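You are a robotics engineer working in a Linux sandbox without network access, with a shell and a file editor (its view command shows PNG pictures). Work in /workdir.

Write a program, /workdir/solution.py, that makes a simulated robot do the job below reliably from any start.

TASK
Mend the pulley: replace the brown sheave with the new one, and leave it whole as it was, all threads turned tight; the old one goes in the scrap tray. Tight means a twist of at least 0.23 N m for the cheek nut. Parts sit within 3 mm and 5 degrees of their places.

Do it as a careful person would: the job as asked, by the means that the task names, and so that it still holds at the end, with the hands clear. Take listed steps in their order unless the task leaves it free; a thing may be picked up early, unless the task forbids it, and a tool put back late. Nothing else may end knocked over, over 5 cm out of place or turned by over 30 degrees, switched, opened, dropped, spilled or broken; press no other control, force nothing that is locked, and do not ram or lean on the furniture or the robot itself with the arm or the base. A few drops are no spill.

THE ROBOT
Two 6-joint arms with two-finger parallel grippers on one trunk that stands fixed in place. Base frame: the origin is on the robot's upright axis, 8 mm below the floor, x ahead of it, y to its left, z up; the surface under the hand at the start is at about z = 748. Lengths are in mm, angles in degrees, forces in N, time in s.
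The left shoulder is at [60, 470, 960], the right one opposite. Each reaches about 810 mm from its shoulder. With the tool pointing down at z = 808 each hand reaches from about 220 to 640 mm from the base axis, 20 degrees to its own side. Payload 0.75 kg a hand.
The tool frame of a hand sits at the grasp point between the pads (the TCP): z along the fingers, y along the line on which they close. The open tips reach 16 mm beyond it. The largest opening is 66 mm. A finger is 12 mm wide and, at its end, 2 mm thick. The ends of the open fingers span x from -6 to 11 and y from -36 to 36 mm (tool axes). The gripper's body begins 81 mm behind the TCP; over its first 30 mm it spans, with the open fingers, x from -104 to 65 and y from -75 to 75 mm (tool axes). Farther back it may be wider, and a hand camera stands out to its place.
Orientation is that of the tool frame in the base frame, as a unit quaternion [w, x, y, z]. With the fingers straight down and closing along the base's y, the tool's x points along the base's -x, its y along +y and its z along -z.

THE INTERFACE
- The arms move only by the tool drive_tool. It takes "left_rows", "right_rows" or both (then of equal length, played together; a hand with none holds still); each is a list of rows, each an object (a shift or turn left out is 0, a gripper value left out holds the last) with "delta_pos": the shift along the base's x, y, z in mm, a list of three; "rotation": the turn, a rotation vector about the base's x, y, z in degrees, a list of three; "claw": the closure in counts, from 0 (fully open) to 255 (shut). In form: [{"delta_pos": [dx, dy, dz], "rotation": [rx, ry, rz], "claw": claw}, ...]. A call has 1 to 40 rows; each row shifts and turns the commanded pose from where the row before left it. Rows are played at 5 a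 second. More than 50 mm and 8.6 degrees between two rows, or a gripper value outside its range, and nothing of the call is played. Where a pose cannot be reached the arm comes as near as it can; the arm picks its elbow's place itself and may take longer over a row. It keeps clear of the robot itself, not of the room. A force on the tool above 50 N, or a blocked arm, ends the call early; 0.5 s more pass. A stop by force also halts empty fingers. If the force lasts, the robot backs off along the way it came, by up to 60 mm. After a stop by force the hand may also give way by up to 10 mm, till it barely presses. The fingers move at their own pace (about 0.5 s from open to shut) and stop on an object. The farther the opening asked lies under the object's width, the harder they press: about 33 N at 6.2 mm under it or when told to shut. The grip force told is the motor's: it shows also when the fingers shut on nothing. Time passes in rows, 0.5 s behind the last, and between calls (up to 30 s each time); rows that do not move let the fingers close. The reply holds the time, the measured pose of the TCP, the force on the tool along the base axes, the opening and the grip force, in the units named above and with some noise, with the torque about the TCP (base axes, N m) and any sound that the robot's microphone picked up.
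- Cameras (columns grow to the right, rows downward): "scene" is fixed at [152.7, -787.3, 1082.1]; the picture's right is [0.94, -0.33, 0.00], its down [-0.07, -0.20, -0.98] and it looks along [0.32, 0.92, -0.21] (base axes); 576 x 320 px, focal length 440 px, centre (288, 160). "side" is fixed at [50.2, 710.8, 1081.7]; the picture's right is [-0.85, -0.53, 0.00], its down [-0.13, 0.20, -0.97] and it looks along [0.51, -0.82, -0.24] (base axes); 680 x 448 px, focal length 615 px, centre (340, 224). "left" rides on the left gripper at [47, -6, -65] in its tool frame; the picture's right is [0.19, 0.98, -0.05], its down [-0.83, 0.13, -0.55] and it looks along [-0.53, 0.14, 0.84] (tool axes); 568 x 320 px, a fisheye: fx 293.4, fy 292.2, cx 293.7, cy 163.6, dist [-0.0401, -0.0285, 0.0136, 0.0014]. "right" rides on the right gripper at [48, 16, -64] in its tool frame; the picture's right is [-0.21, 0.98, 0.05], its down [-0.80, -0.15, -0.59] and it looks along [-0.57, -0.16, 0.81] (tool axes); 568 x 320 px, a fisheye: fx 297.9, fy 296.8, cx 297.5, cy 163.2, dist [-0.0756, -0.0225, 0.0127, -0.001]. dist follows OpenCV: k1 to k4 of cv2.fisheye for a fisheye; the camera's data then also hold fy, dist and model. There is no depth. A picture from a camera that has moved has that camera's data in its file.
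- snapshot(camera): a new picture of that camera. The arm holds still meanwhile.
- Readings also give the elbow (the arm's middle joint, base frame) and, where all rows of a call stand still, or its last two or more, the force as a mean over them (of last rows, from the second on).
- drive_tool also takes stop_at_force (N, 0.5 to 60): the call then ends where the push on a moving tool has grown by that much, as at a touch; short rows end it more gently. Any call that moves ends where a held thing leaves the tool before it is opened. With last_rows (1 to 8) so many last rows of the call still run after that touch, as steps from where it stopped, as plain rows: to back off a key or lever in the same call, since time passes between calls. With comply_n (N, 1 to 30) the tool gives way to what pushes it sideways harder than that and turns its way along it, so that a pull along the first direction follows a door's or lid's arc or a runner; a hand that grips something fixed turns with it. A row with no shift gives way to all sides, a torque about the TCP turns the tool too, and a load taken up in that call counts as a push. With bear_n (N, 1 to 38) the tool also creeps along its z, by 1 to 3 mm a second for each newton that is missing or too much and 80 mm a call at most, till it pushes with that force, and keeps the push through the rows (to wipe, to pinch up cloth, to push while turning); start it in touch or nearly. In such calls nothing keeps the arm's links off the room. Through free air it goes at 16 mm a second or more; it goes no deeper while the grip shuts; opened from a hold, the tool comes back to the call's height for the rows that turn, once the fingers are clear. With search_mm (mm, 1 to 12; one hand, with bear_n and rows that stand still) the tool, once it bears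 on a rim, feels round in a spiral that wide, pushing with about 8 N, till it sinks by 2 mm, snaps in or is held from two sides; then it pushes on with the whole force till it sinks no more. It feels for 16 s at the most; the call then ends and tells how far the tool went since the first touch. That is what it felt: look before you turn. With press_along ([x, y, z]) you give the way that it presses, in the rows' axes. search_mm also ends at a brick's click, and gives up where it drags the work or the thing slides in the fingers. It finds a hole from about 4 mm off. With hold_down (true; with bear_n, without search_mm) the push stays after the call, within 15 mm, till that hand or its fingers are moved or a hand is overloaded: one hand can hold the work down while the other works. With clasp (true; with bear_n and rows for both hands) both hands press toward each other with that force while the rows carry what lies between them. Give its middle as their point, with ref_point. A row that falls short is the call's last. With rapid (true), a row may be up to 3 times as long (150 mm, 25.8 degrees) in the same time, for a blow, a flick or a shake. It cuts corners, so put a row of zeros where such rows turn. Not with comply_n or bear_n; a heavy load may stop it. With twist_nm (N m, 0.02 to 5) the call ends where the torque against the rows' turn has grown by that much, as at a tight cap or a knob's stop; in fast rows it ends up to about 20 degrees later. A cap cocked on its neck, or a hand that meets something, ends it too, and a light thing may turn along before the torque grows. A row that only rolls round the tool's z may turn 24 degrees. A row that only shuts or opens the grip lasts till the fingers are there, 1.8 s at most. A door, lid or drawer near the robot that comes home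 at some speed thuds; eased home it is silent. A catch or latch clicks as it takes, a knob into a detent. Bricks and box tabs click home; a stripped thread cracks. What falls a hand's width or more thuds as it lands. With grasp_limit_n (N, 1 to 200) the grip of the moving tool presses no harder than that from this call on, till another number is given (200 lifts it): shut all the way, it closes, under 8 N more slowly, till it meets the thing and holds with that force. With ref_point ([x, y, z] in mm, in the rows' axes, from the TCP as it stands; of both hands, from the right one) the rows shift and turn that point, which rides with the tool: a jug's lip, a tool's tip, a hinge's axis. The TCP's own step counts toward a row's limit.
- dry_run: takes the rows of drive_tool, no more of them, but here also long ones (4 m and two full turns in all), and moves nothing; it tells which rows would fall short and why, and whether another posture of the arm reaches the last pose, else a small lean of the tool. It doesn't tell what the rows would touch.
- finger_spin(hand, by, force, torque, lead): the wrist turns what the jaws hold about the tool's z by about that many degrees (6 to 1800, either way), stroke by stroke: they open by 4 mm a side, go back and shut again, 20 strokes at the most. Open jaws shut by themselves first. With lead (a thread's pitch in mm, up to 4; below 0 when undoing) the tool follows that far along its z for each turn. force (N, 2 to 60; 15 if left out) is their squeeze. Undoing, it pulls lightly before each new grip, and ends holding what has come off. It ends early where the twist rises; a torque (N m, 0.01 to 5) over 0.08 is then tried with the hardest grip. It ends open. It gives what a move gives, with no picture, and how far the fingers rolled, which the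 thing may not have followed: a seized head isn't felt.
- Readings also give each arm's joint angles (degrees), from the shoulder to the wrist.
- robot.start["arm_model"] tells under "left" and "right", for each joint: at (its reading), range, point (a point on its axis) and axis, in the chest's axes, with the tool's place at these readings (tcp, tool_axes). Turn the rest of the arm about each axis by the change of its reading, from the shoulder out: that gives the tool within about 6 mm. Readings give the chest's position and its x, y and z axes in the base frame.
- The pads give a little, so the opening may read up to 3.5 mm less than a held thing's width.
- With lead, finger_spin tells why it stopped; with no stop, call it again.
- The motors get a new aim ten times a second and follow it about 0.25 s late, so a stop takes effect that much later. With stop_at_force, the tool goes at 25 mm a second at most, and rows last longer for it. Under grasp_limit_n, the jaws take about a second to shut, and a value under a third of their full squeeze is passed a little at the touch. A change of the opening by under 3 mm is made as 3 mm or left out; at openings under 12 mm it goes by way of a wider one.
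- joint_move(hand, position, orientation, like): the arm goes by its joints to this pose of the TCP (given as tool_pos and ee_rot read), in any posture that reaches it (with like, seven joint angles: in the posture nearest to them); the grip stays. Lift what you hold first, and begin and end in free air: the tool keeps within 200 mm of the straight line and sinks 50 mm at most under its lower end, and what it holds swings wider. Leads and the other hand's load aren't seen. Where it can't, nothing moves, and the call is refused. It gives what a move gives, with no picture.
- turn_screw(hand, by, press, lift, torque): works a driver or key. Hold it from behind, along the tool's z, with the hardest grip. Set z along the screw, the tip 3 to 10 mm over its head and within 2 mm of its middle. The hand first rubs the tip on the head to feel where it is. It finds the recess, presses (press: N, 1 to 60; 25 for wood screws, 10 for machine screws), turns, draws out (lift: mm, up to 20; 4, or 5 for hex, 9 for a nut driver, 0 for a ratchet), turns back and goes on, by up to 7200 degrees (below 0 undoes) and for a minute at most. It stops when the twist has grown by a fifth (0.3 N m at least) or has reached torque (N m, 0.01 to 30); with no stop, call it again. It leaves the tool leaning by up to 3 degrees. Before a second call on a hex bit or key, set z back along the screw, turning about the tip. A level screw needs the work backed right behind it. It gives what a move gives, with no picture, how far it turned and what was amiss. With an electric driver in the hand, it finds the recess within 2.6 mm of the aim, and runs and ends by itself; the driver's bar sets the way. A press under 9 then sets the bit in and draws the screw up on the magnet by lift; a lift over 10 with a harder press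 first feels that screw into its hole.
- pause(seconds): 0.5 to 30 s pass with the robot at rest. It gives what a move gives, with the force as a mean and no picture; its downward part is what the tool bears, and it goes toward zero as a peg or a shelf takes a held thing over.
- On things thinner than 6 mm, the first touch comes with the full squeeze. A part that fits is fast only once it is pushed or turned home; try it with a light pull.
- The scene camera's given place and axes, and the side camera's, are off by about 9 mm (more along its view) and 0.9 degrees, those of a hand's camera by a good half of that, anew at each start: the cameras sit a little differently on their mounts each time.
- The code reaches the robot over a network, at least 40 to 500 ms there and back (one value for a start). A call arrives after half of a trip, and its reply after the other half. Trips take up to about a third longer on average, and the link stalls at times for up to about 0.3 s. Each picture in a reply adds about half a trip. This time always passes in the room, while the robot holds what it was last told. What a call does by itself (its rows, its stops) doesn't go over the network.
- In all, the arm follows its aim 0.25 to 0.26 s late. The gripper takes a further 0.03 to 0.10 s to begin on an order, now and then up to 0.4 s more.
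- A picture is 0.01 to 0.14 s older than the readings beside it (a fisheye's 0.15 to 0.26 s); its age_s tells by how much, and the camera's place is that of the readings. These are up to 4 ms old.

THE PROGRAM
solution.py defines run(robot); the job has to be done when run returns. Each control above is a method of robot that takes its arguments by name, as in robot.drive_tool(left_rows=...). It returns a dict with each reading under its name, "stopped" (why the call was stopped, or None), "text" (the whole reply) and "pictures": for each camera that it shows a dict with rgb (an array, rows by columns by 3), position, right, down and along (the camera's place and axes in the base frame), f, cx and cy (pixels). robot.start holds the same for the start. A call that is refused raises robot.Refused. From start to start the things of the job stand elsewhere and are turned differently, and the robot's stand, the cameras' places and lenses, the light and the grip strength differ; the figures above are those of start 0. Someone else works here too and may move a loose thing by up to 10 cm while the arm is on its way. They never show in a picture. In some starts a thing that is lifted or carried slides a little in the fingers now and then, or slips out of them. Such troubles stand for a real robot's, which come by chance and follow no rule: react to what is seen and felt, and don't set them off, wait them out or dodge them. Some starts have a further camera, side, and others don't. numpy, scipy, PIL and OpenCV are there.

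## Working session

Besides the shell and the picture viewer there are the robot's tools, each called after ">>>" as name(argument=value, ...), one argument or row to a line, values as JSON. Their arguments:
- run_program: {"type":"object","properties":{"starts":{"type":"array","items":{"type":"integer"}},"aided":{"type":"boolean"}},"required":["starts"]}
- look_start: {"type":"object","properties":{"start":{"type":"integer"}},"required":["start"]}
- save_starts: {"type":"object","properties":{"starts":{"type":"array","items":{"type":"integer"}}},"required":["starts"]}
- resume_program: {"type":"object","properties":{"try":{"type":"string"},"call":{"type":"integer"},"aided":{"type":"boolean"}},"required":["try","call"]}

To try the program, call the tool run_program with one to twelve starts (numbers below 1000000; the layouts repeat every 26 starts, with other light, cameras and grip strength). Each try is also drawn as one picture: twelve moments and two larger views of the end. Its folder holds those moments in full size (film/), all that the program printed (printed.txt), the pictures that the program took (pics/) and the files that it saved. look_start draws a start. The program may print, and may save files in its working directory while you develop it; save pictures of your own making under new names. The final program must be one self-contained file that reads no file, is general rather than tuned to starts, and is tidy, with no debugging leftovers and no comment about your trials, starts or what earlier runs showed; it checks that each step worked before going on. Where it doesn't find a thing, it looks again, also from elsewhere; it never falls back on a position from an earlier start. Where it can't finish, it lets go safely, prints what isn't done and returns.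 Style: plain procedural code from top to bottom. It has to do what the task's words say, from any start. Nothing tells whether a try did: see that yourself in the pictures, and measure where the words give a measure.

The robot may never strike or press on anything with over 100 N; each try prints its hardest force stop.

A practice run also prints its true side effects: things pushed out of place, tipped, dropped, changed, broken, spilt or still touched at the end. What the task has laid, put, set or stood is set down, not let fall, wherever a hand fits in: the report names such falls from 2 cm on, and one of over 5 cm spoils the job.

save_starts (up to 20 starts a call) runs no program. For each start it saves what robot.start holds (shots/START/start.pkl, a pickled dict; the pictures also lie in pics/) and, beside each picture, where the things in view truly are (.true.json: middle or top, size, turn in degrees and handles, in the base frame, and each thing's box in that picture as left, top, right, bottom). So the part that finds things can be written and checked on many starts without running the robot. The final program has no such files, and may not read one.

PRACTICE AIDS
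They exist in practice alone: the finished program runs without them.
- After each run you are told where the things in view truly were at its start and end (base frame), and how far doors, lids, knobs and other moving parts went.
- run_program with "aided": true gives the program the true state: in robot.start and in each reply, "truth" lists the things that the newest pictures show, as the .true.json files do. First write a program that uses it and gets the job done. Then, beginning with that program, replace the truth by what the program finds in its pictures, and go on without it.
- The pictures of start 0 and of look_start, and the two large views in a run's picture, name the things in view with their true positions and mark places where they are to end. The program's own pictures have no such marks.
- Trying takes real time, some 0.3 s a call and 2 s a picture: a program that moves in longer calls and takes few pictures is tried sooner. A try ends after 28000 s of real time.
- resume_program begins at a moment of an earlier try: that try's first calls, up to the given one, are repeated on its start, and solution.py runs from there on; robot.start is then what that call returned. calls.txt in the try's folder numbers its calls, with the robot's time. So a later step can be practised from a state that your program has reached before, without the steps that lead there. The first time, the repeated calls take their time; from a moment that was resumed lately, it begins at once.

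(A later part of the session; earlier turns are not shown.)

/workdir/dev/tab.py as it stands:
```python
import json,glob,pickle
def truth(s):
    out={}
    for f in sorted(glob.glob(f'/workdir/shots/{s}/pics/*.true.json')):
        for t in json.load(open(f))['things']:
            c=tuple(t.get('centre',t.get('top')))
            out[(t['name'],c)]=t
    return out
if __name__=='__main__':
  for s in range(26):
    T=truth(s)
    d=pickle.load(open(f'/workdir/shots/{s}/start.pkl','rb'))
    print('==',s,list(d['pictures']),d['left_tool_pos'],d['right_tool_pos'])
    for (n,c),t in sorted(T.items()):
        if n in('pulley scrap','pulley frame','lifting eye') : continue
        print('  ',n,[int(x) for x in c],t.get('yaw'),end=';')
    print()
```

View /workdir/view/a.png

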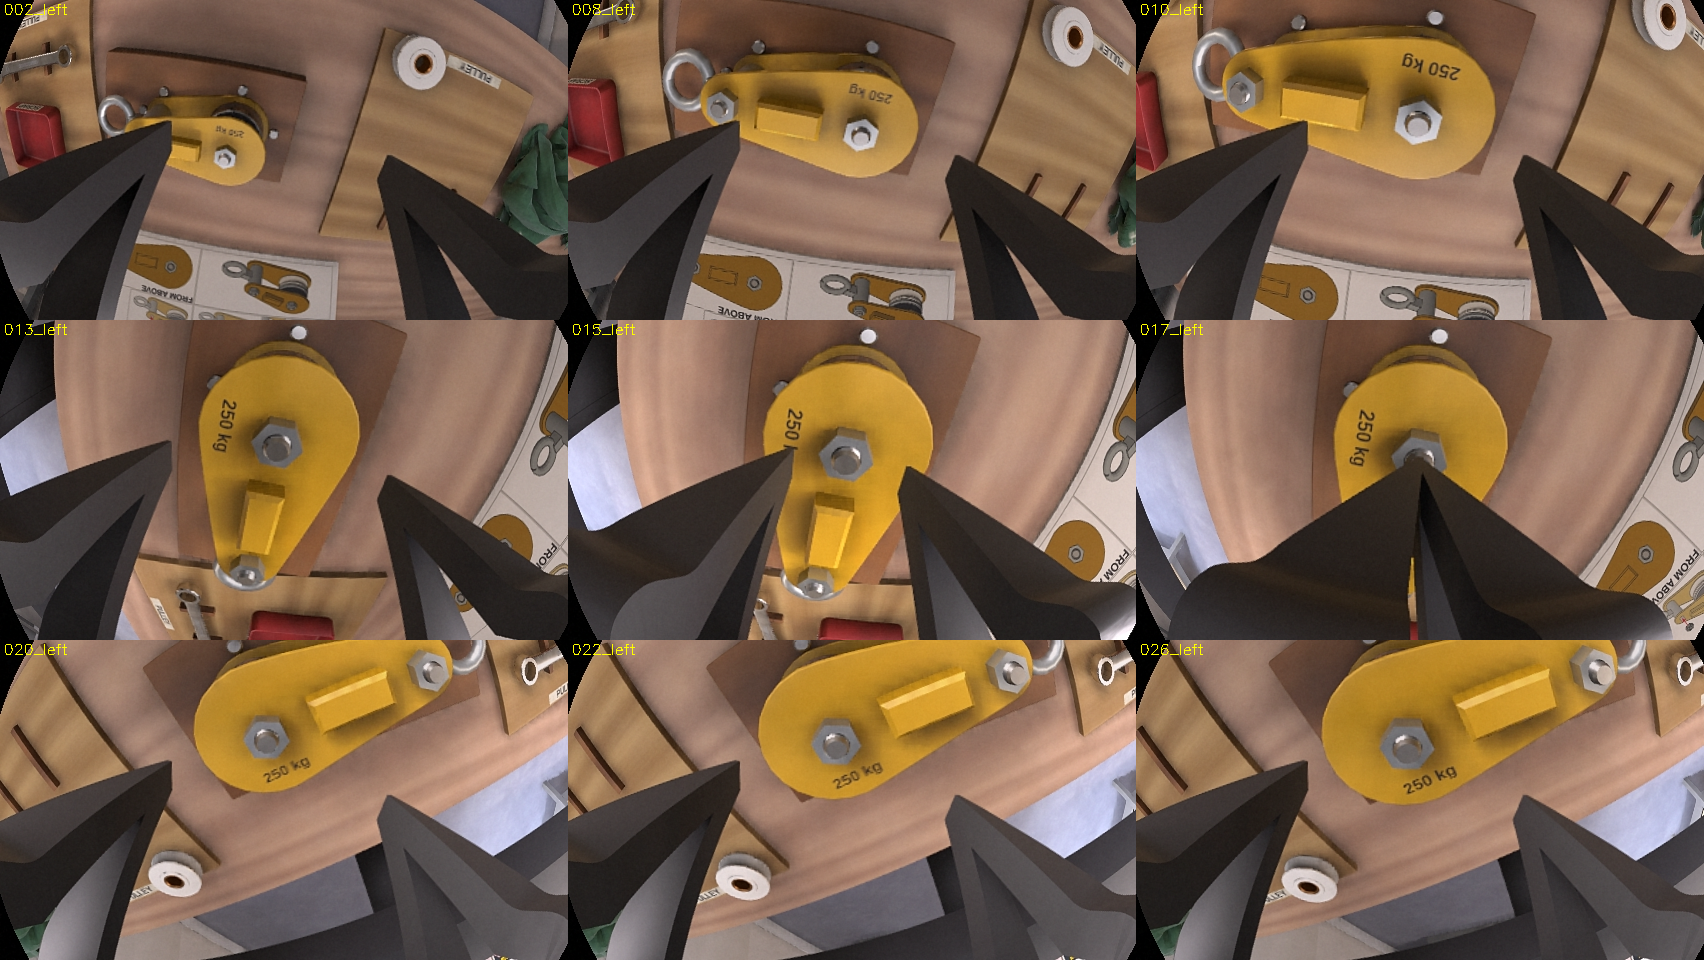

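```bash
cd /workdir && cat > dev/probe_head.py <<'E'
import numpy as np, time, pickle, os
from scipy.spatial.transform import Rotation as Ro
np.set_printoptions(suppress=True,linewidth=200)
S={}
LOG=[]
def call(name,**kw):
    r=getattr(S['robot'],name)(**kw)
    LOG.append((name,kw,r))
    if 'left_tool_pos' in r: S['r']=r
    return r
def pose(h):
    r=S['r'];q=r[h+'_ee_rot']
    return np.array(r[h+'_tool_pos'],float),Ro.from_quat([q[1],q[2],q[3],q[0]])
def down(yaw,tilt=0):
    return Ro.from_euler('z',yaw,degrees=True)*Ro.from_euler('y',180-tilt,degrees=True)
def rel(h,d=(0,0,0),w=(0,0,0),claw=None,n=None,still=0,tag='',**kw):
    d=np.array(d,float);w=np.array(w,float)
    if n is None: n=int(max(np.linalg.norm(d)/30,np.linalg.norm(w)/8))+1
    rows=[{'delta_pos':list(d/n),'rotation':list(w/n)} for i in range(n)]+[{'delta_pos':[0,0,0]} for i in range(still)]
    if claw is not None: rows[0]['claw']=claw
    p0,R0=pose(h); c0=S['r']['clock']
    r=call('drive_tool',**{h+'_rows':rows},**kw)
    p1,R1=pose(h)
    print(tag,'cmd',d.round(1),w.round(1) if w.any() else '',claw if claw is not None else '',kw or '','moved',(p1-p0).round(1),(R1*R0.inv()).as_rotvec(degrees=True).round(1),'at',p1,'F',r[h+'_wrist_force'],'dt',round(r['clock']-c0,1),r['stopped'] or '',extra(r))
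    return r
STD=None
def extra(r):
    return {k:v for k,v in r.items() if k not in S['robot'].start and 'joints allow' not in k and k!='truth'} or ''
def go(h,p,R,**kw):
    p0,R0=pose(h)
    return rel(h,np.array(p)-p0,(R*R0.inv()).as_rotvec(degrees=True),**kw)
def snap(h): return call('snapshot',camera=h)
def run(robot):
    S['robot']=robot;S['r']=robot.start
    LOG.append(('start',{},robot.start))
    try: body(robot)
    finally: pickle.dump(LOG,open('log.pkl','wb'))
E
cat dev/probe_head.py > solution.py; cat >> solution.py <<'E'
def body(robot):
    h='left'
    for P in ([400,250,880],[470,80,900]):
        go(h,P,down(0),tag='GO')
        for i in range(3): rel(h,tag='zero')
        rel(h,claw=100,tag='claw'); rel(h,claw=0,tag='claw')
        call('pause',seconds=1); print(pose(h)[0],S['r'][h+'_wrist_force'])
        rel(h,(0,0,1),claw=100,tag='claw'); rel(h,(0,0,1),claw=0,tag='claw')
        for ax in range(3):
            for sg in (1,-1):
                for i in range(4):
                    d=np.zeros(3);d[ax]=sg
                    rel(h,d)
        for d in ((0,0,10),(0,0,10),(0,0,-10),(0,0,-10),(10,0,0),(-10,0,0)): rel(h,d)
        for d in ((0,0,10),(0,0,10),(0,0,-10),(0,0,-10),(10,0,0),(-10,0,0)): rel(h,d,n=5,still=3)
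E
```

```text
(no output)
```

>>> run_program(
  starts=[0],
)

```text
start 0: the program ran to its end; ended at 110 s after 90 calls; force stops 0; side effects: none; picture: runs/004_start0/film.png
truly, at the start (base frame, mm): new sheave middle [366.0, 234.0, 767.0], turned 169.0 degrees; divider disc middle [479.0, 71.0, 801.0], turned -90.0 degrees; black sheave middle [479.0, 71.0, 815.0], turned -90.0 degrees; lifting eye middle [479.0, -38.0, 801.0], turned -90.0 degrees; upper cheek middle [479.0, 39.0, 833.0], turned -90.0 degrees; cheek nut middle [479.0, 71.0, 834.0], turned -90.0 degrees; cheek nut middle [479.0, -9.0, 834.0], turned -90.0 degrees; brown sheave middle [479.0, 71.0, 787.0], turned -90.0 degrees; pulley scrap top [551.0, -238.0, 761.0], turned -89.0 degrees; pulley frame middle [479.0, 39.0, 807.0], turned -90.0 degrees; pulley spanner middle [441.0, -246.0, 769.0], turned -81.0 degrees; pulley jig middle [479.0, 22.0, 762.0], turned -90.0 degrees; pulley parts board middle [510.0, -236.0, 757.0], turned -81.0 degrees; pulley parts board middle [480.0, 322.0, 756.0], turned -88.0 degrees; scrap tray middle [551.0, -238.0, 772.0], turned -89.0 degrees
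truly, at the end (base frame, mm): new sheave middle [366.0, 234.0, 767.0], turned 169.0 degrees; divider disc middle [479.0, 71.0, 801.0], turned -90.0 degrees; black sheave middle [479.0, 71.0, 815.0], turned -90.0 degrees; lifting eye middle [479.0, -38.0, 801.0], turned -90.0 degrees; upper cheek middle [479.0, 39.0, 833.0], turned -90.0 degrees; cheek nut middle [479.0, 71.0, 834.0], turned -90.0 degrees; cheek nut middle [479.0, -9.0, 834.0], turned -90.0 degrees; brown sheave middle [479.0, 71.0, 787.0], turned -90.0 degrees; pulley scrap top [551.0, -238.0, 761.0], turned -89.0 degrees; pulley frame middle [479.0, 39.0, 807.0], turned -90.0 degrees; pulley jig middle [479.0, 22.0, 762.0], turned -90.0 degrees; pulley parts board middle [480.0, 322.0, 756.0], turned -88.0 degrees; leaflet middle [784.0, 47.0, 880.0], turned -88.0 degrees; pulley spanner middle [441.0, -246.0, 769.0], turned -81.0 degrees; pulley parts board middle [510.0, -236.0, 757.0], turned -81.0 degrees; scrap tray middle [551.0, -238.0, 772.0], turned -89.0 degrees
.2] [0. 0. 0.] at [469.7  80.8 898.6] F [-15.1, 15.1, -5.6] dt 1.0  
 cmd [0. 0. 1.]    moved [0.  0.  0.2] [0. 0. 0.] at [469.7  80.8 898.8] F [-2.8, 4.1, -3.1] dt 0.9  
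 cmd [ 0.  0. -1.]    moved [-0.1  0.   0. ] [0. 0. 0.] at [469.6  80.8 898.8] F [2.8, -1.4, 0.2] dt 1.0  
 cmd [ 0.  0. -1.]    moved [0. 0. 0.] [0. 0. 0.] at [469.6  80.8 898.8] F [-10.3, 10.8, -3.3] dt 0.9  
 cmd [ 0.  0. -1.]    moved [ 0.  -0.1  0. ] [0. 0. 0.] at [469.6  80.7 898.8] F [-1.3, 1.5, 0.3] dt 1.0  
 cmd [ 0.  0. -1.]    moved [ 1.  -0.5  0.3] [-0.2 -0.3 -0. ] at [470.6  80.2 899.1] F [11.8, -11.6, 4.7] dt 0.9  
 cmd [ 0.  0. 10.]    moved [-0.9  0.9  4.4] [0.1 0.3 0. ] at [469.7  81.1 903.5] F [-7.1, 7.3, -3.3] dt 1.1  
 cmd [ 0.  0. 10.]    moved [-0.2  0.2  9.2] [0.2 0.2 0. ] at [469.5  81.3 912.7] F [-12.0, 12.1, -6.3] dt 0.9  
 cmd [  0.   0. -10.]    moved [ 0.4 -0.5 -6.4] [-0.1 -0.2 -0. ] at [469.9  80.8 906.3] F [15.2, -14.5, 4.4] dt 1.0  
 cmd [  0.   0. -10.]    moved [ 0.  -0.2 -8.4] [-0.2 -0.1 -0. ] at [469.9  80.6 897.9] F [13.1, -11.1, 4.2] dt 0.9  
 cmd [10.  0.  0.]    moved [ 8.4 -1.6  6. ] [-0.5 -0.5 -0. ] at [478.3  79.  903.9] F [-22.5, 20.3, -4.7] dt 1.1  
 cmd [-10.   0.   0.]    moved [ -6.8   2.1 -16.3] [1.3 1.1 0. ] at [471.5  81.1 887.6] F [22.6, -21.0, 1.8] dt 0.9  
 cmd [ 0.  0. 10.]    moved [-2.2  0.2  4.3] [ 0.3  0.3 -0.1] at [469.3  81.3 891.9] F [10.0, -7.7, -4.8] dt 2.3  {'left_mean force': [-0.69, 1.28, -7.34], 'right_mean force': [-3.39, -4.37, -3.56]}
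 cmd [ 0.  0. 10.]    moved [0.2 0.  8. ] [0.1 0.1 0.1] at [469.5  81.3 899.9] F [-3.3, 4.2, -8.7] dt 2.4  {'left_mean force': [-2.85, 3.34, -8.14], 'right_mean force': [-3.2, -4.53, -3.21]}
 cmd [  0.   0. -10.]    moved [-0.1 -1.7 -4.1] [-0.2 -0.3 -0. ] at [469.4  79.6 895.8] F [24.2, -23.3, 2.2] dt 2.3  {'left_mean force': [24.84, -22.44, 2.02], 'right_mean force': [-2.99, -5.05, -3.63]}
 cmd [  0.   0. -10.]    moved [ -1.    0.8 -11.3] [-0.   0.1  0. ] at [468.4  80.4 884.5] F [25.7, -22.8, 1.7] dt 2.4  {'left_mean force': [24.48, -23.35, 1.24], 'right_mean force': [-3.25, -4.57, -3.76]}
 cmd [10.  0.  0.]    moved [ 8.8 -1.8 17.9] [-1.4 -1.4 -0. ] at [477.2  78.6 902.4] F [-21.9, 20.3, -4.6] dt 2.3  {'left_mean force': [-22.14, 20.3, -5.1], 'right_mean force': [-3.51, -4.33, -3.71]}
 cmd [-10.   0.   0.]    moved [ -8.2   3.5 -18. ] [1.4 1.4 0. ] at [469.   82.1 884.4] F [24.6, -22.5, 0.3] dt 2.4  {'left_mean force': [24.79, -22.85, 0.83], 'right_mean force': [-3.11, -4.84, -3.37]}
```

```bash
cd /workdir && cat $(ls -d runs/* | tail -1)/printed.txt | sed 's/  */ /g'
```

```text
GO cmd [ 78.8 100.6 -142. ] [-0.6 -0.5 -0. ] moved [ 77.5 99.2 -132.9] [-1. -0.9 -0.2] at [398.7 248.6 889.1] F [2.2, -1.9, 6.1] dt 2.1 
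zero cmd [0. 0. 0.] moved [ 0.2 0.3 -0.5] [-0. 0. 0.1] at [398.9 248.9 888.6] F [3.4, -3.8, 6.3] dt 0.9 {'left_mean force': [2.22, -2.34, 6.1], 'right_mean force': [-4.01, -5.34, -3.81]}
zero cmd [0. 0. 0.] moved [0. 0. 0.] [0. 0. 0.] at [398.9 248.9 888.6] F [2.0, -3.0, 6.2] dt 1.0 {'left_mean force': [2.52, -2.3, 5.84], 'right_mean force': [-3.62, -5.29, -3.97]}
zero cmd [0. 0. 0.] moved [0. 0. 0.] [0. 0. 0.] at [398.9 248.9 888.6] F [1.8, -2.4, 7.0] dt 1.0 {'left_mean force': [2.06, -2.37, 6.15], 'right_mean force': [-3.72, -5.42, -3.98]}
claw cmd [0. 0. 0.] 100 moved [ 0.7 0.3 -1. ] [-0.5 0. -0.1] at [399.6 249.2 887.6] F [2.4, -1.6, 5.2] dt 1.1 {'left_mean force': [2.45, -2.4, 5.68], 'right_mean force': [-3.49, -5.34, -3.89]}
claw cmd [0. 0. 0.] 0 moved [-0.3 0.2 -1.8] [ 0.2 0.2 -0. ] at [399.3 249.4 885.8] F [-3.8, 2.8, 1.4] dt 1.1 {'left_mean force': [-2.35, 0.84, 2.59], 'right_mean force': [-3.63, -5.32, -4.18]}
[399.3 249.4 885.8] [-4.3, 1.9, 0.8]
claw cmd [0. 0. 1.] 100 moved [0. 0.1 0. ] [0. 0. 0.] at [399.3 249.5 885.8] F [1.3, -0.1, 2.1] dt 1.5 
claw cmd [0. 0. 1.] 0 moved [0. 0. 0.] [0. 0. 0.] at [399.3 249.5 885.8] F [0.4, 0.4, 0.9] dt 0.9 
 cmd [1. 0. 0.] moved [-0.4 0.2 0. ] [ 0.1 0.1 -0. ] at [398.9 249.7 885.8] F [-4.3, 2.1, 0.1] dt 1.0 
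 cmd [1. 0. 0.] moved [0. 0.4 0. ] [-0. 0. 0.1] at [398.9 250.1 885.8] F [-9.7, 5.2, 0.2] dt 0.9 
 cmd [1. 0. 0.] moved [ 0.1 0.2 -0.2] [ 0. 0.1 -0. ] at [399. 250.3 885.6] F [-10.5, 5.1, -0.2] dt 0.9 
 cmd [1. 0. 0.] moved [ 0.4 0.7 -0.6] [ 0.1 -0. 0. ] at [399.4 251. 885. ] F [-12.6, 7.6, -1.5] dt 1.0 
 cmd [-1. 0. 0.] moved [0. 0. 0.] [ 0. 0.1 -0. ] at [399.4 251. 885. ] F [-8.7, 5.5, -0.6] dt 1.0 
 cmd [-1. 0. 0.] moved [0. 0. 0.] [0. 0. 0.] at [399.4 251. 885. ] F [-4.8, 2.6, 1.0] dt 0.9 
 cmd [-1. 0. 0.] moved [0. 0. 0.] [0. 0. 0.] at [399.4 251. 885. ] F [0.1, -1.0, 2.2] dt 1.0 
 cmd [-1. 0. 0.] moved [0. 0. 0.] [0. 0. 0.] at [399.4 251. 885. ] F [6.5, -4.1, 3.2] dt 1.0 
 cmd [0. 1. 0.] moved [0. 0. 0.] [0. 0. 0.] at [399.4 251. 885. ] F [6.2, -3.2, 2.8] dt 0.9 
 cmd [0. 1. 0.] moved [-1.4 1.5 -1.4] [ 0.1 0.2 -0. ] at [398. 252.5 883.6] F [7.2, -5.9, 3.1] dt 0.9 
 cmd [0. 1. 0.] moved [-0.1 0.1 -0.1] [0. 0. 0.] at [397.9 252.6 883.5] F [6.1, -5.4, 3.5] dt 1.0 
 cmd [0. 1. 0.] moved [ 0.2 1.1 -0.4] [ 0. 0.1 -0. ] at [398.1 253.7 883.1] F [7.5, -6.0, 2.1] dt 1.0 
 cmd [ 0. -1. 0.] moved [-0.2 0.1 -0.5] [-0. -0.1 0. ] at [397.9 253.8 882.6] F [4.2, -3.2, 2.6] dt 0.9 
 cmd [ 0. -1. 0.] moved [0. 0. 0.] [0. 0. 0.] at [397.9 253.8 882.6] F [3.7, -0.9, 1.4] dt 1.0 
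 cmd [ 0. -1. 0.] moved [-0.1 -0.3 0. ] [0. 0. 0.] at [397.8 253.5 882.6] F [-2.6, 2.3, 0.8] dt 0.9 
 cmd [ 0. -1. 0.] moved [-0.2 -0.2 0. ] [0. 0. 0.] at [397.6 253.3 882.6] F [-2.9, 3.4, -1.8] dt 0.9 
 cmd [0. 0. 1.] moved [0. 0. 0.] [0. 0. 0.] at [397.6 253.3 882.6] F [-3.1, 3.7, -1.9] dt 1.0 
 cmd [0. 0. 1.] moved [-0.4 -0.2 -0.3] [0. 0. 0.] at [397.2 253.1 882.3] F [-5.9, 3.6, -3.5] dt 1.0 
 cmd [0. 0. 1.] moved [-0.1 -0.1 0.7] [ 0.1 0.2 -0. ] at [397.1 253. 883. ] F [-8.2, 5.9, -4.2] dt 0.9 
 cmd [0. 0. 1.] moved [-0.2 0.1 0. ] [0. 0. 0.] at [396.9 253.1 883. ] F [-7.3, 4.9, -3.8] dt 0.9 
 cmd [ 0. 0. -1.] moved [-0.1 -0.2 0. ] [0. 0. 0.] at [396.8 252.9 883. ] F [-0.9, 1.1, -2.0] dt 1.0 
 cmd [ 0. 0. -1.] moved [-0.1 0. 0. ] [0. 0. 0.] at [396.7 252.9 883. ] F [-1.1, 0.5, -1.0] dt 0.9 
 cmd [ 0. 0. -1.] moved [ 0. -0.1 0. ] [0. 0. 0.] at [396.7 252.8 883. ] F [-4.7, 4.2, -0.8] dt 1.0 
 cmd [ 0. 0. -1.] moved [0.1 0. 0. ] [0. 0. 0.] at [396.8 252.8 883. ] F [-3.4, 3.0, -0.2] dt 0.9 
 cmd [ 0. 0. 10.] moved [-1.6 0.8 1.5] [ 0.5 0.7 -0. ] at [395.2 253.6 884.5] F [-2.9, 3.8, -6.4] dt 1.0 
 cmd [ 0. 0. 10.] moved [0.1 0.1 7. ] [ 0.2 0.2 -0.1] at [395.3 253.7 891.5] F [-1.6, 1.2, -8.6] dt 0.9 
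 cmd [ 0. 0. -10.] moved [ 3.1 -2.2 0.1] [-0.6 -0.8 0. ] at [398.4 251.5 891.6] F [6.8, -3.7, 1.4] dt 1.0 
 cmd [ 0. 0. -10.] moved [ 1.4 -0.7 -3.1] [-0.6 -0.9 0.1] at [399.8 250.8 888.5] F [5.0, -2.0, 4.8] dt 0.9 
 cmd [10. 0. 0.] moved [ 5.7 0.5 -3.2] [ 0.2 0.2 -0. ] at [405.5 251.3 885.3] F [-12.9, 7.7, -1.8] dt 1.0 
 cmd [-10. 0. 0.] moved [-6.4 0.5 -5.6] [ 0.5 0.8 -0.1] at [399.1 251.8 879.7] F [11.4, -5.8, -0.4] dt 1.0 
 cmd [ 0. 0. 10.] moved [-3.7 1.6 1.6] [0.5 0.8 0.1] at [395.4 253.4 881.3] F [-1.3, 1.5, -9.6] dt 2.4 {'left_mean force': [-0.62, 1.44, -9.19], 'right_mean force': [-3.76, -5.2, -3.76]}
 cmd [ 0. 0. 10.] moved [-0.1 0.3 10.4] [-0. 0. -0.1] at [395.3 253.7 891.7] F [-1.1, 1.8, -9.1] dt 2.3 {'left_mean force': [-1.15, 1.48, -9.24], 'right_mean force': [-3.35, -4.67, -3.93]}
 cmd [ 0. 0. -10.] moved [ 3. -2. -0.6] [-0.7 -1. 0. ] at [398.3 251.7 891.1] F [10.6, -5.6, 1.3] dt 2.3 {'left_mean force': [9.68, -5.71, 1.62], 'right_mean force': [-3.36, -5.02, -3.85]}
 cmd [ 0. 0. -10.] moved [ 0.8 -0.5 -3.5] [-0.3 -0.7 0.1] at [399.1 251.2 887.6] F [4.6, -3.2, 4.9] dt 2.4 {'left_mean force': [4.22, -2.24, 5.24], 'right_mean force': [-3.5, -4.76, -3.43]}
 cmd [10. 0. 0.] moved [ 7. 0.3 -2.8] [ 0.1 0.1 -0. ] at [406.1 251.5 884.8] F [-12.9, 7.5, -0.6] dt 2.4 {'left_mean force': [-13.11, 7.34, -1.34], 'right_mean force': [-3.5, -4.64, -3.84]}
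 cmd [-10. 0. 0.] moved [-7.1 0.5 -5.3] [ 0.3 0.7 -0.1] at [399. 252. 879.5] F [11.0, -4.9, 0.7] dt 2.3 {'left_mean force': [10.65, -5.57, 0.87], 'right_mean force': [-3.5, -4.81, -3.62]}
GO cmd [ 71. -172. 20.5] [ 0.1 -0.7 0.2] moved [ 68.7 -171.6 20.6] [ 0. -1.1 0.5] at [467.7 80.4 900.1] F [-19.3, 18.7, -3.1] dt 2.2 
zero cmd [0. 0. 0.] moved [ 0.9 -0.8 0.5] [ 0. -0.1 0. ] at [468.6 79.6 900.6] F [-21.3, 20.9, -4.7] dt 1.0 {'left_mean force': [-21.03, 20.84, -4.36], 'right_mean force': [-3.61, -4.63, -3.9]}
zero cmd [0. 0. 0.] moved [0. 0. 0.] [0. 0. 0.] at [468.6 79.6 900.6] F [-21.2, 22.4, -3.8] dt 0.9 {'left_mean force': [-21.15, 21.03, -4.39], 'right_mean force': [-3.12, -4.76, -3.89]}
zero cmd [0. 0. 0.] moved [0. 0. 0.] [0. 0. 0.] at [468.6 79.6 900.6] F [-22.6, 20.8, -5.1] dt 1.0 {'left_mean force': [-21.12, 20.81, -4.54], 'right_mean force': [-3.57, -5.01, -3.8]}
claw cmd [0. 0. 0.] 100 moved [-0.1 0. 0. ] [0. 0. 0.] at [468.5 79.6 900.6] F [-18.0, 18.5, -3.4] dt 1.3 {'left_mean force': [-19.06, 18.81, -3.51], 'right_mean force': [-3.66, -4.9, -3.85]}
claw cmd [0. 0. 0.] 0 moved [0. 0. 0.] [0. 0. 0.] at [468.5 79.6 900.6] F [-10.1, 9.5, 0.1] dt 1.2 {'left_mean force': [-12.51, 12.6, -1.63], 'right_mean force': [-3.45, -5.03, -3.81]}
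[468.5 79.6 900.6] [-9.2, 10.5, -0.7]
claw cmd [0. 0. 1.] 100 moved [0. 0. 0.] [0. 0. 0.] at [468.5 79.6 900.6] F [-15.0, 13.9, -3.7] dt 1.5 
claw cmd [0. 0. 1.] 0 moved [ 0.2 -0.2 2.2] [-0.1 -0. 0.1] at [468.7 79.4 902.8] F [-20.5, 19.4, -4.2] dt 1.4 
 cmd [1. 0. 0.] moved [ 0.3 -0.3 0.5] [0. 0. 0.] at [469. 79.1 903.3] F [-22.1, 21.6, -4.0] dt 1.0 
 cmd [1. 0. 0.] moved [ 0.6 -0.9 0.5] [-0. 0.1 -0. ] at [469.6 78.2 903.8] F [-22.6, 21.0, -4.9] dt 0.9 
 cmd [1. 0. 0.] moved [ 0.9 -0.1 -0.6] [0. 0. 0.] at [470.5 78.1 903.2] F [-22.5, 21.0, -5.2] dt 1.0 
 cmd [1. 0. 0.] moved [1.2 0.6 0.4] [0. 0. 0.] at [471.7 78.7 903.6] F [-22.1, 20.5, -4.6] dt 1.1 
 cmd [-1. 0. 0.] moved [0. 0. 0.] [0. 0. 0.] at [471.7 78.7 903.6] F [-23.2, 20.6, -5.0] dt 1.0 
 cmd [-1. 0. 0.] moved [0. 0.1 0. ] [0. 0. 0.] at [471.7 78.8 903.6] F [-4.7, 3.8, 0.8] dt 0.9 
 cmd [-1. 0. 0.] moved [-0.2 0.1 -0.3] [0.1 0. 0. ] at [471.5 78.9 903.3] F [8.2, -8.8, 4.9] dt 1.0 
 cmd [-1. 0. 0.] moved [-0.4 1.1 -3. ] [0.2 0.2 0. ] at [471.1 80. 900.3] F [12.2, -9.6, 4.9] dt 1.0 
 cmd [0. 1. 0.] moved [-1.2 0.5 -3.2] [0.2 0.2 0. ] at [469.9 80.5 897.1] F [14.0, -13.3, 4.1] dt 1.0 
 cmd [0. 1. 0.] moved [-0.3 0.4 -0.8] [0. 0. 0.] at [469.6 80.9 896.3] F [14.2, -12.9, 3.6] dt 0.9 
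 cmd [0. 1. 0.] moved [-0.7 0.7 -2.1] [0.1 0.2 0. ] at [468.9 81.6 894.2] F [16.3, -16.2, 2.7] dt 1.0 
 cmd [0. 1. 0.] moved [ 0. 0. -0.7] [0. 0. 0.] at [468.9 81.6 893.5] F [16.0, -16.8, 3.1] dt 0.9 
 cmd [ 0. -1. 0.] moved [-0.1 0.1 -0.2] [0. 0. 0.] at [468.8 81.7 893.3] F [17.6, -16.9, 2.8] dt 1.0 
 cmd [ 0. -1. 0.] moved [0. 0. 0.] [0. 0. 0.] at [468.8 81.7 893.3] F [13.7, -13.0, 2.1] dt 0.9 
 cmd [ 0. -1. 0.] moved [ 0.1 -0.1 0.1] [0. 0. 0.] at [468.9 81.6 893.4] F [-13.2, 13.1, -4.9] dt 0.9 
 cmd [ 0. -1. 0.] moved [ 0.9 -0.4 1.9] [ 0. -0.1 -0. ] at [469.8 81.2 895.3] F [-14.5, 15.2, -6.0] dt 1.0 
 cmd [0. 0. 1.] moved [-0.1 -0.2 1. ] [0. 0. 0.] at [469.7 81. 896.3] F [-14.5, 14.3, -6.2] dt 1.0 
 cmd [0. 0. 1.] moved [0.2 0.2 1.1] [0. 0. 0.] at [469.9 81.2 897.4] F [-16.0, 14.1, -5.9] dt 1.0 
 cmd [0. 0. 1.] moved [-0.2 -0.4 1.2] [0. 0. 0.] at [469.7 80.8 898.6] F [-15.1, 15.1, -5.6] dt 1.0 
 cmd [0. 0. 1.] moved [0. 0. 0.2] [0. 0. 0.] at [469.7 80.8 898.8] F [-2.8, 4.1, -3.1] dt 0.9 
 cmd [ 0. 0. -1.] moved [-0.1 0. 0. ] [0. 0. 0.] at [469.6 80.8 898.8] F [2.8, -1.4, 0.2] dt 1.0 
 cmd [ 0. 0. -1.] moved [0. 0. 0.] [0. 0. 0.] at [469.6 80.8 898.8] F [-10.3, 10.8, -3.3] dt 0.9 
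 cmd [ 0. 0. -1.] moved [ 0. -0.1 0. ] [0. 0. 0.] at [469.6 80.7 898.8] F [-1.3, 1.5, 0.3] dt 1.0 
 cmd [ 0. 0. -1.] moved [ 1. -0.5 0.3] [-0.2 -0.3 -0. ] at [470.6 80.2 899.1] F [11.8, -11.6, 4.7] dt 0.9 
 cmd [ 0. 0. 10.] moved [-0.9 0.9 4.4] [0.1 0.3 0. ] at [469.7 81.1 903.5] F [-7.1, 7.3, -3.3] dt 1.1 
 cmd [ 0. 0. 10.] moved [-0.2 0.2 9.2] [0.2 0.2 0. ] at [469.5 81.3 912.7] F [-12.0, 12.1, -6.3] dt 0.9 
 cmd [ 0. 0. -10.] moved [ 0.4 -0.5 -6.4] [-0.1 -0.2 -0. ] at [469.9 80.8 906.3] F [15.2, -14.5, 4.4] dt 1.0 
 cmd [ 0. 0. -10.] moved [ 0. -0.2 -8.4] [-0.2 -0.1 -0. ] at [469.9 80.6 897.9] F [13.1, -11.1, 4.2] dt 0.9 
 cmd [10. 0. 0.] moved [ 8.4 -1.6 6. ] [-0.5 -0.5 -0. ] at [478.3 79. 903.9] F [-22.5, 20.3, -4.7] dt 1.1 
 cmd [-10. 0. 0.] moved [ -6.8 2.1 -16.3] [1.3 1.1 0. ] at [471.5 81.1 887.6] F [22.6, -21.0, 1.8] dt 0.9 
 cmd [ 0. 0. 10.] moved [-2.2 0.2 4.3] [ 0.3 0.3 -0.1] at [469.3 81.3 891.9] F [10.0, -7.7, -4.8] dt 2.3 {'left_mean force': [-0.69, 1.28, -7.34], 'right_mean force': [-3.39, -4.37, -3.56]}
 cmd [ 0. 0. 10.] moved [0.2 0. 8. ] [0.1 0.1 0.1] at [469.5 81.3 899.9] F [-3.3, 4.2, -8.7] dt 2.4 {'left_mean force': [-2.85, 3.34, -8.14], 'right_mean force': [-3.2, -4.53, -3.21]}
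 cmd [ 0. 0. -10.] moved [-0.1 -1.7 -4.1] [-0.2 -0.3 -0. ] at [469.4 79.6 895.8] F [24.2, -23.3, 2.2] dt 2.3 {'left_mean force': [24.84, -22.44, 2.02], 'right_mean force': [-2.99, -5.05, -3.63]}
 cmd [ 0. 0. -10.] moved [ -1. 0.8 -11.3] [-0. 0.1 0. ] at [468.4 80.4 884.5] F [25.7, -22.8, 1.7] dt 2.4 {'left_mean force': [24.48, -23.35, 1.24], 'right_mean force': [-3.25, -4.57, -3.76]}
 cmd [10. 0. 0.] moved [ 8.8 -1.8 17.9] [-1.4 -1.4 -0. ] at [477.2 78.6 902.4] F [-21.9, 20.3, -4.6] dt 2.3 {'left_mean force': [-22.14, 20.3, -5.1], 'right_mean force': [-3.51, -4.33, -3.71]}
 cmd [-10. 0. 0.] moved [ -8.2 3.5 -18. ] [1.4 1.4 0. ] at [469. 82.1 884.4] F [24.6, -22.5, 0.3] dt 2.4 {'left_mean force': [24.79, -22.85, 0.83], 'right_mean force': [-3.11, -4.84, -3.37]}
```

```bash
cd /workdir && python3 -c "
import importlib.util as u
for m in ['matplotlib','sklearn','skimage','numba']:
    print(m, u.find_spec(m) is not None)
"; cat > dev/kin.py <<'E'
import numpy as np
from scipy.spatial.transform import Rotation as Ro
np.set_printoptions(suppress=True,linewidth=220)
IDX=[0,1,3,4,5,6]
def rv(v): return Ro.from_rotvec(v,degrees=True).as_matrix()
def lg(R): return Ro.from_matrix(R).as_rotvec(degrees=True)
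def model(start,h):
    m=start['arm_model'][h]
    c=np.array([0,0,960.])
    return dict(at=np.array(m['at'])[IDX],pt=np.array(m['point'])[IDX]+c,ax=np.array(m['axis'])[IDX],tcp=np.array(m['tcp'])+c,R=Ro.from_matrix(np.array(m['tool_axes']).T).as_matrix(),rng=np.array(m['range'])[IDX])
def fk(m,q):
    R=np.eye(3);t=np.zeros(3);A=[];P=[]
    for i in range(6):
        a=m['ax'][i]/np.linalg.norm(m['ax'][i])
        A.append(R@a);P.append(R@m['pt'][i]+t)
        Q=rv(a*(q[i]-m['at'][i]))
        t=t+R@(m['pt'][i]-Q@m['pt'][i]);R=R@Q
    p=R@m['tcp']+t
    A=np.array(A);P=np.array(P)
    J=np.vstack([np.cross(A,p-P).T*np.pi/180,A.T])
    return p,R@m['R'],J
def ik(m,p,R,q):
    q=np.array(q,float)
    for i in range(50):
        p0,R0,J=fk(m,q)
        e=np.r_[p-p0,lg(R@R0.T)]
        d=np.linalg.solve(J.T@J+1e-4*np.eye(6),J.T@e)
        q+=d*min(1,10/max(abs(d).max(),1e-9))
        if abs(e).max()<1e-3: break
    return q
def rpose(r,h):
    q=r[h+'_ee_rot'];return np.array(r[h+'_tool_pos'],float),Ro.from_quat([q[1],q[2],q[3],q[0]]).as_matrix()
def rq(r,h): return np.array(r[h+'_joint angles'])[IDX]
def tau(m,r,h):
    p,R,J=fk(m,rq(r,h))
    F=np.array(r.get(h+'_mean force',r[h+'_wrist_force']));T=np.array(r[h+'_torque'])
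    return J[:3].T@F*180/np.pi/1000+J[3:].T@T
E
python3 - <<'E'
import sys,pickle; sys.path.insert(0,'dev')
from kin import *
L=pickle.load(open('runs/004_start0/log.pkl','rb'))
h='left';m=model(L[0][2],h)
pc,Rc=rpose(L[0][2],h)
print(lg(Rc@m['R'].T))
for k,(n,kw,r) in enumerate(L[1:52]):
    for row in kw.get('left_rows',[]):
        pc=pc+row.get('delta_pos',0);Rc=rv(row.get('rotation',[0,0,0]))@Rc
    q=rq(r,h);p,R=rpose(r,h)
    pf,Rf,J=fk(m,q)
    qc=ik(m,pc,Rc,q)
    qm=ik(m,p,R,q)
    print(k,(pc-p).round(1),'q',qm.round(2),'e',(qc-qm).round(2),'tau',tau(m,r,h).round(2))
E
```

```text
matplotlib False
sklearn False
skimage False
numba False
[ 0.01727513 -0.07462667  0.02533965]
0 [ 1.3  1.4 -9.1] q [ 33.11  15.81 102.78   0.19  60.81  32.74] e [-0.2   1.25  0.07 -0.15 -0.68  0.1 ] tau [ 0.19 -2.28 -2.22 -0.02 -0.2  -0.03]
1 [ 1.1  1.1 -8.6] q [ 33.06  15.86 102.82   0.19  60.72  32.8 ] e [-0.15  1.2   0.03 -0.15 -0.59  0.04] tau [ 0.35 -2.25 -2.26  0.04 -0.2  -0.05]
2 [ 1.1  1.1 -8.6] q [ 33.06  15.86 102.82   0.19  60.72  32.8 ] e [-0.15  1.2   0.03 -0.15 -0.59  0.04] tau [ 0.27 -2.17 -2.28 -0.   -0.25 -0.05]
3 [ 1.1  1.1 -8.6] q [ 33.06  15.86 102.82   0.19  60.72  32.8 ] e [-0.15  1.2   0.03 -0.15 -0.59  0.04] tau [ 0.33 -2.3  -2.26  0.08 -0.21  0.02]
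4 [ 0.4  0.8 -7.6] q [ 32.77  15.88 103.01   0.64  60.27  32.19] e [ 0.13  1.18 -0.17 -0.6  -0.14  0.66] tau [ 0.31 -2.2  -2.32  0.03 -0.34 -0.04]
5 [ 0.7  0.6 -5.8] q [ 32.81  16.16 102.97   0.56  60.34  32.26] e [ 0.1   0.9  -0.12 -0.52 -0.22  0.59] tau [ 0.21 -1.29 -0.26  0.14  0.06  0.02]
6 [ 0.7  0.6 -5.8] q [ 32.81  16.16 102.97   0.56  60.34  32.26] e [ 0.1   0.9  -0.12 -0.52 -0.22  0.59] tau [ 0.1  -0.63  0.66 -0.02  0.37 -0.03]
7 [ 0.7  0.5 -4.8] q [ 32.8   16.15 102.98   0.56  60.34  32.25] e [ 0.11  0.81 -0.21 -0.52 -0.04  0.6 ] tau [-0.27 -1.13 -1.15 -0.01 -0.43  0.02]
8 [ 0.7  0.5 -3.8] q [ 32.8   16.15 102.98   0.56  60.34  32.25] e [ 0.11  0.72 -0.28 -0.52  0.13  0.6 ] tau [-0.27 -0.58 -0.49  0.   -0.23  0.05]
9 [ 2.1  0.3 -3.8] q [ 32.82  16.17 102.95   0.51  60.51  32.29] e [ 0.01  0.84 -0.47 -0.48  0.03  0.48] tau [ 0.18 -0.08  1.23  0.2   0.56  0.06]
10 [ 3.1 -0.1 -3.8] q [ 32.77  16.13 103.01   0.51  60.49  32.36] e [-0.02  1.01 -0.74 -0.48  0.13  0.33] tau [0.32 0.4  3.41 0.22 1.87 0.05]
11 [ 4.  -0.3 -3.6] q [ 32.71  16.2  102.94   0.59  60.58  32.26] e [-0.03  1.08 -0.89 -0.55  0.11  0.35] tau [0.5  0.68 3.79 0.38 2.05 0.08]
12 [ 4.6 -1.  -3. ] q [ 32.64  16.29 102.95   0.48  60.55  32.25] e [-0.04  1.14 -1.11 -0.44  0.22  0.29] tau [0.09 1.33 5.11 0.19 2.57 0.09]
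13 [ 3.6 -1.  -3. ] q [ 32.61  16.34 102.86   0.55  60.68  32.18] e [ 0.07  0.94 -0.81 -0.51  0.01  0.43] tau [-0.01  0.81  3.52  0.09  1.86  0.05]
14 [ 2.6 -1.  -3. ] q [ 32.61  16.34 102.86   0.55  60.68  32.18] e [ 0.14  0.81 -0.59 -0.51 -0.06  0.51] tau [ 0.12 -0.08  1.54  0.16  1.    0.05]
15 [ 1.6 -1.  -3. ] q [ 32.61  16.34 102.86   0.55  60.68  32.18] e [ 0.22  0.67 -0.38 -0.51 -0.14  0.58] tau [ 0.27 -0.84 -0.7   0.23 -0.03  0.05]
16 [ 0.6 -1.  -3. ] q [ 32.61  16.34 102.86   0.55  60.68  32.18] e [ 0.29  0.53 -0.17 -0.51 -0.22  0.66] tau [-0.08 -1.69 -3.32  0.09 -1.36  0.05]
17 [ 0.6 -0.  -3. ] q [ 32.61  16.34 102.86   0.55  60.68  32.18] e [ 0.18  0.44 -0.03 -0.51 -0.27  0.54] tau [-0.32 -1.44 -2.93 -0.   -1.18  0.05]
18 [ 2.  -0.5 -1.6] q [ 32.53  16.29 103.25   0.58  60.6   32.08] e [ 0.14  0.41 -0.28 -0.54 -0.24  0.52] tau [ 0.37 -1.52 -3.59  0.33 -1.42  0.06]
19 [ 2.1  0.4 -1.5] q [ 32.52  16.28 103.29   0.58  60.57  32.08] e [ 0.03  0.33 -0.18 -0.54 -0.25  0.41] tau [ 0.41 -1.61 -3.3   0.36 -1.19  0.09]
20 [ 1.9  0.3 -1.1] q [ 32.34  16.3  103.34   0.65  60.6   31.86] e [ 0.08  0.22 -0.1  -0.61 -0.33  0.5 ] tau [ 0.32 -1.19 -3.49  0.31 -1.52  0.08]
21 [ 2.1 -0.8 -0.6] q [ 32.38  16.26 103.52   0.58  60.37  31.93] e [ 0.17  0.35 -0.42 -0.55 -0.05  0.56] tau [ 0.13 -1.07 -2.13  0.18 -0.67  0.04]
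22 [ 2.1 -1.8 -0.6] q [ 32.38  16.26 103.52   0.58  60.37  31.93] e [ 0.29  0.44 -0.55 -0.55  0.    0.68] tau [-0.53 -0.45 -1.23 -0.11 -0.33  0.03]
23 [ 2.2 -2.5 -0.6] q [ 32.42  16.27 103.5    0.58  60.37  31.97] e [ 0.37  0.52 -0.67 -0.55  0.04  0.75] tau [-0.25  0.18  1.22 -0.02  0.92  0.04]
24 [ 2.4 -3.3 -0.6] q [ 32.46  16.26 103.52   0.58  60.37  32.01] e [ 0.45  0.61 -0.82 -0.55  0.1   0.83] tau [-0.56  0.94  1.84 -0.12  0.74  0.04]
25 [ 2.4 -3.3  0.4] q [ 32.46  16.26 103.52   0.58  60.37  32.01] e [ 0.45  0.52 -0.9  -0.55  0.27  0.83] tau [-0.62  1.01  1.99 -0.16  0.81  0.04]
26 [ 2.8 -3.1  1.7] q [ 32.52  16.25 103.6    0.58  60.29  32.07] e [ 0.39  0.44 -1.06 -0.55  0.51  0.78] tau [ 0.07  1.56  2.94  0.08  1.   -0.  ]
27 [ 2.9 -3.   2. ] q [ 32.52  16.32 103.33   0.61  60.74  32.06] e [ 0.38  0.27 -0.86 -0.57  0.23  0.78] tau [-0.26  2.02  4.16 -0.03  1.57  0.05]
28 [ 3.1 -3.1  3. ] q [ 32.53  16.29 103.38   0.61  60.72  32.07] e [ 0.38  0.22 -1.   -0.57  0.42  0.78] tau [-0.08  1.82  3.66  0.02  1.37  0.01]
29 [ 3.2 -2.9  2. ] q [ 32.56  16.29 103.38   0.61  60.73  32.1 ] e [ 0.35  0.31 -0.91 -0.57  0.25  0.75] tau [-0.21  0.93  1.02 -0.    0.3   0.04]
30 [ 3.3 -2.9  1. ] q [ 32.57  16.28 103.4    0.61  60.72  32.1 ] e [ 0.34  0.41 -0.86 -0.57  0.08  0.74] tau [0.06 0.51 0.69 0.09 0.25 0.01]
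31 [ 3.3 -2.8 -0. ] q [ 32.58  16.29 103.39   0.61  60.72  32.12] e [ 0.33  0.49 -0.77 -0.57 -0.09  0.73] tau [-0.4   1.02  2.6  -0.09  1.47  0.01]
32 [ 3.2 -2.8 -1. ] q [ 32.57  16.3  103.36   0.61  60.73  32.11] e [ 0.34  0.57 -0.67 -0.57 -0.27  0.73] tau [-0.29  0.82  2.01 -0.03  1.29  0.02]
33 [ 4.8 -3.6  7.5] q [ 32.6   16.34 102.97   0.58  61.9   32.16] e [ 0.3  -0.37 -1.07 -0.55  0.26  0.68] tau [-0.68  2.49  2.8  -0.2   0.47  0.02]
34 [ 4.7 -3.7 10.5] q [ 32.62  15.9  102.13   0.49  63.5   32.12] e [ 0.29 -0.78 -1.08 -0.46  0.36  0.73] tau [-0.1   3.16  2.5   0.08 -0.05  0.03]
35 [ 1.6 -1.5  0.4] q [ 32.62  15.95 102.03   0.56  62.58  32.09] e [ 0.29  0.02 -0.12 -0.52 -0.42  0.76] tau [-0.21 -0.71 -2.61 -0.04 -1.16 -0.02]
36 [ 0.2 -0.8 -6.5] q [ 32.6   15.86 102.84   0.55  60.77  32.17] e [ 0.31  1.01 -0.14 -0.52 -0.31  0.67] tau [-0.44 -1.91 -2.68 -0.08 -0.66  0.02]
37 [ 4.5 -1.3 -3.3] q [ 32.15  17.08 101.66   0.48  61.06  31.75] e [ 0.01  1.18 -1.12 -0.44  0.19  0.34] tau [0.1  1.43 5.21 0.18 2.57 0.06]
38 [ 0.9 -1.8  2.3] q [ 32.55  17.19 102.71   0.52  60.81  32.01] e [ 0.36 -0.32 -0.02 -0.49 -0.34  0.83] tau [-0.53 -0.48 -3.96 -0.12 -2.16  0.01]
39 [ 4.6 -3.4 10.7] q [ 32.62  16.92 102.79   0.57  61.92  32.18] e [ 0.29 -0.95 -0.89 -0.54  0.24  0.67] tau [-0.36  3.38  2.4  -0.08 -0.18  0.  ]
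40 [ 4.7 -3.7 10.3] q [ 32.59  15.94 102.03   0.56  63.66  32.06] e [ 0.32 -0.82 -0.98 -0.53  0.2   0.79] tau [-0.24  3.39  2.58 -0.06 -0.12 -0.02]
41 [ 1.7 -1.7  0.9] q [ 32.59  15.87 102.25   0.6   62.27  32.03] e [ 0.32  0.1  -0.35 -0.57 -0.11  0.81] tau [-0.2  -1.05 -3.88  0.05 -1.86  0.02]
42 [ 0.9 -1.2 -5.6] q [ 32.62  15.9  102.97   0.51  60.76  32.21] e [ 0.28  0.97 -0.28 -0.48 -0.29  0.63] tau [-0.24 -2.08 -2.64  0.01 -0.58  0.08]
43 [ 3.9 -1.5 -2.8] q [ 32.08  17.19 101.59   0.48  61.01  31.69] e [ 0.08  1.06 -1.06 -0.44  0.23  0.41] tau [0.21 1.3  5.14 0.23 2.62 0.11]
44 [ 1.  -2.   2.5] q [ 32.51  17.09 102.91   0.57  60.55  31.96] e [ 0.39 -0.22 -0.22 -0.53 -0.09  0.89] tau [-0.47 -0.96 -4.05 -0.06 -2.03  0.04]
45 [ 3.3 -2.4  2.4] q [43.78 48.08 45.02 -0.2  86.52 43.98] e [ 0.06  1.38 -3.05 -0.32  1.67  0.06] tau [-0.1   3.09  6.46  0.09  5.09  0.  ]
46 [ 2.4 -1.6  1.9] q [43.81 48.38 44.36 -0.28 86.79 44.  ] e [ 0.04  1.08 -2.39 -0.24  1.39  0.04] tau [-0.28  3.82  7.24  0.04  5.52 -0.02]
47 [ 2.4 -1.6  1.9] q [43.81 48.38 44.36 -0.28 86.79 44.  ] e [ 0.04  1.08 -2.39 -0.24  1.39  0.04] tau [-0.31  3.83  7.28  0.02  5.54 -0.02]
48 [ 2.4 -1.6  1.9] q [43.81 48.38 44.36 -0.28 86.79 44.  ] e [ 0.04  1.08 -2.39 -0.24  1.39  0.04] tau [-0.21  3.92  7.3   0.03  5.52 -0.04]
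49 [ 2.5 -1.6  1.9] q [43.81 48.36 44.41 -0.28 86.77 44.01] e [ 0.03  1.1  -2.44 -0.24  1.41  0.03] tau [-0.25  3.3   6.51 -0.06  5.08  0.01]
50 [ 2.5 -1.6  1.9] q [43.81 48.36 44.41 -0.28 86.77 44.01] e [ 0.03  1.1  -2.44 -0.24  1.41  0.03] tau [-0.22  1.94  4.25 -0.09  3.51 -0.04]
```

```bash
cd /workdir && python3 - <<'E'
import sys; sys.path.insert(0,'/workdir/dev')
from tab import *
import numpy as np
for s in range(26):
    T=truth(s)
    g=lambda n:[np.array(c) for (k,c),t in T.items() if k==n]
    p1=g('brown sheave')[0]; p2=max(g('cheek nut'),key=lambda c:np.linalg.norm(c[:2]-p1[:2]))
    d=lambda p:'%d/%d'%(np.hypot(p[0]-60,p[1]-470),np.hypot(p[0]-60,p[1]+470))
    ns=[t for (k,c),t in T.items() if k=='new sheave'][0]
    print(s,'post1',d(p1),'rib',d((p1+p2)/2),'post2',d(p2),'new',d(g('new sheave')[0]),ns['tilt'],'tray',d(g('scrap tray')[0]))
E
cat dev/probe_head.py > solution.py; cat >> solution.py <<'E'
def thing(n): return [t for t in S['robot'].start['truth'] if t['name']==n]
def body(robot):
    c=np.array(thing('upper cheek')[0]['centre'])
    rng=np.random.default_rng(1)
    for h,sy in (('left',470),('right',-470)):
        o='right' if h=='left' else 'left'
        go(o,[300,-sy*0.7,1000],down(np.sign(sy)*30))
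        sh=np.array([60,sy,0]);az=np.degrees(np.arctan2(c[1]-sy,c[0]-60))
        dist=np.hypot(c[0]-60,c[1]-sy)
        u=np.array([np.cos(np.radians(az)),np.sin(np.radians(az)),0]);v=np.array([-u[1],u[0],0])
        for k,roll in enumerate([0,0,0,0,0,0,30,60,90,120,150,120,60,0,-30,-60,-90,-120,-150,-120,-60,0,0,0,0]):
            hgt=rng.uniform(60,130)
            back=rng.uniform(0,1.0)*hgt*(1 if abs(roll)<50 else 0.4)
            if abs(roll)>100: back=0;hgt=rng.uniform(60,90)
            tilt=max(np.degrees(np.arcsin(np.clip((dist-back-560)/200,-1,0.6))),0)+rng.uniform(0,10)
            if tilt>25: back+=40;hgt+=30
            R=down(az,tilt)*Ro.from_euler('x',rng.uniform(-10,10),degrees=True)*Ro.from_euler('z',roll,degrees=True)
            go(h,c+[0,0,hgt]-u*back+v*rng.uniform(-20,20),R,still=2,claw=[0,60,120,180][max(0,k-21)]); snap(h)
E
```

```text
0 post1 578/684 rib 606/653 post2 636/622 new 386/767 0 tray 861/543
1 post1 576/634 rib 614/612 post2 651/592 new 350/753 0 tray 843/448
2 post1 666/545 rib 702/520 post2 738/497 new 513/744 0 tray 940/377
3 post1 546/678 rib 578/648 post2 611/620 new 336/775 0 tray 809/529
4 post1 628/565 rib 665/543 post2 703/523 new 384/714 0 tray 941/445
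5 post1 565/717 rib 592/686 post2 620/656 new 464/800 0 tray 785/505
6 post1 533/719 rib 565/691 post2 598/665 new 340/834 0 tray 803/542
7 post1 690/610 rib 720/583 post2 751/557 new 561/692 0 tray 971/509
8 post1 503/756 rib 534/730 post2 567/704 new 331/802 0 tray 754/549
9 post1 547/702 rib 567/665 post2 589/628 new 384/851 0 tray 812/491
10 post1 555/696 rib 576/659 post2 598/623 new 405/921 0 tray 841/473
11 post1 490/720 rib 518/687 post2 548/654 new 352/725 0 tray 786/494
12 post1 546/721 rib 574/690 post2 603/660 new 376/762 0 tray 801/544
13 post1 597/644 rib 627/613 post2 658/584 new 349/767 0 tray 860/454
14 post1 527/696 rib 554/662 post2 582/628 new 472/847 0 tray 806/533
15 post1 573/649 rib 602/616 post2 632/584 new 410/781 0 tray 846/435
16 post1 563/706 rib 593/676 post2 623/647 new 324/817 0 tray 841/527
17 post1 600/584 rib 631/551 post2 663/520 new 445/645 0 tray 914/440
18 post1 534/779 rib 557/746 post2 581/713 new 464/891 0 tray 781/618
19 post1 664/519 rib 702/498 post2 740/480 new 495/774 0 tray 956/393
20 post1 650/542 rib 686/516 post2 721/492 new 490/657 0 tray 982/397
21 post1 491/766 rib 525/742 post2 560/720 new 393/981 0 tray 783/554
22 post1 534/795 rib 560/765 post2 588/736 new 314/867 0 tray 768/596
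23 post1 570/684 rib 603/657 post2 637/632 new 382/740 0 tray 825/469
24 post1 545/737 rib 569/703 post2 594/670 new 361/731 10 tray 846/584
25 post1 582/676 rib 605/641 post2 629/607 new 333/780 0 tray 882/509
```

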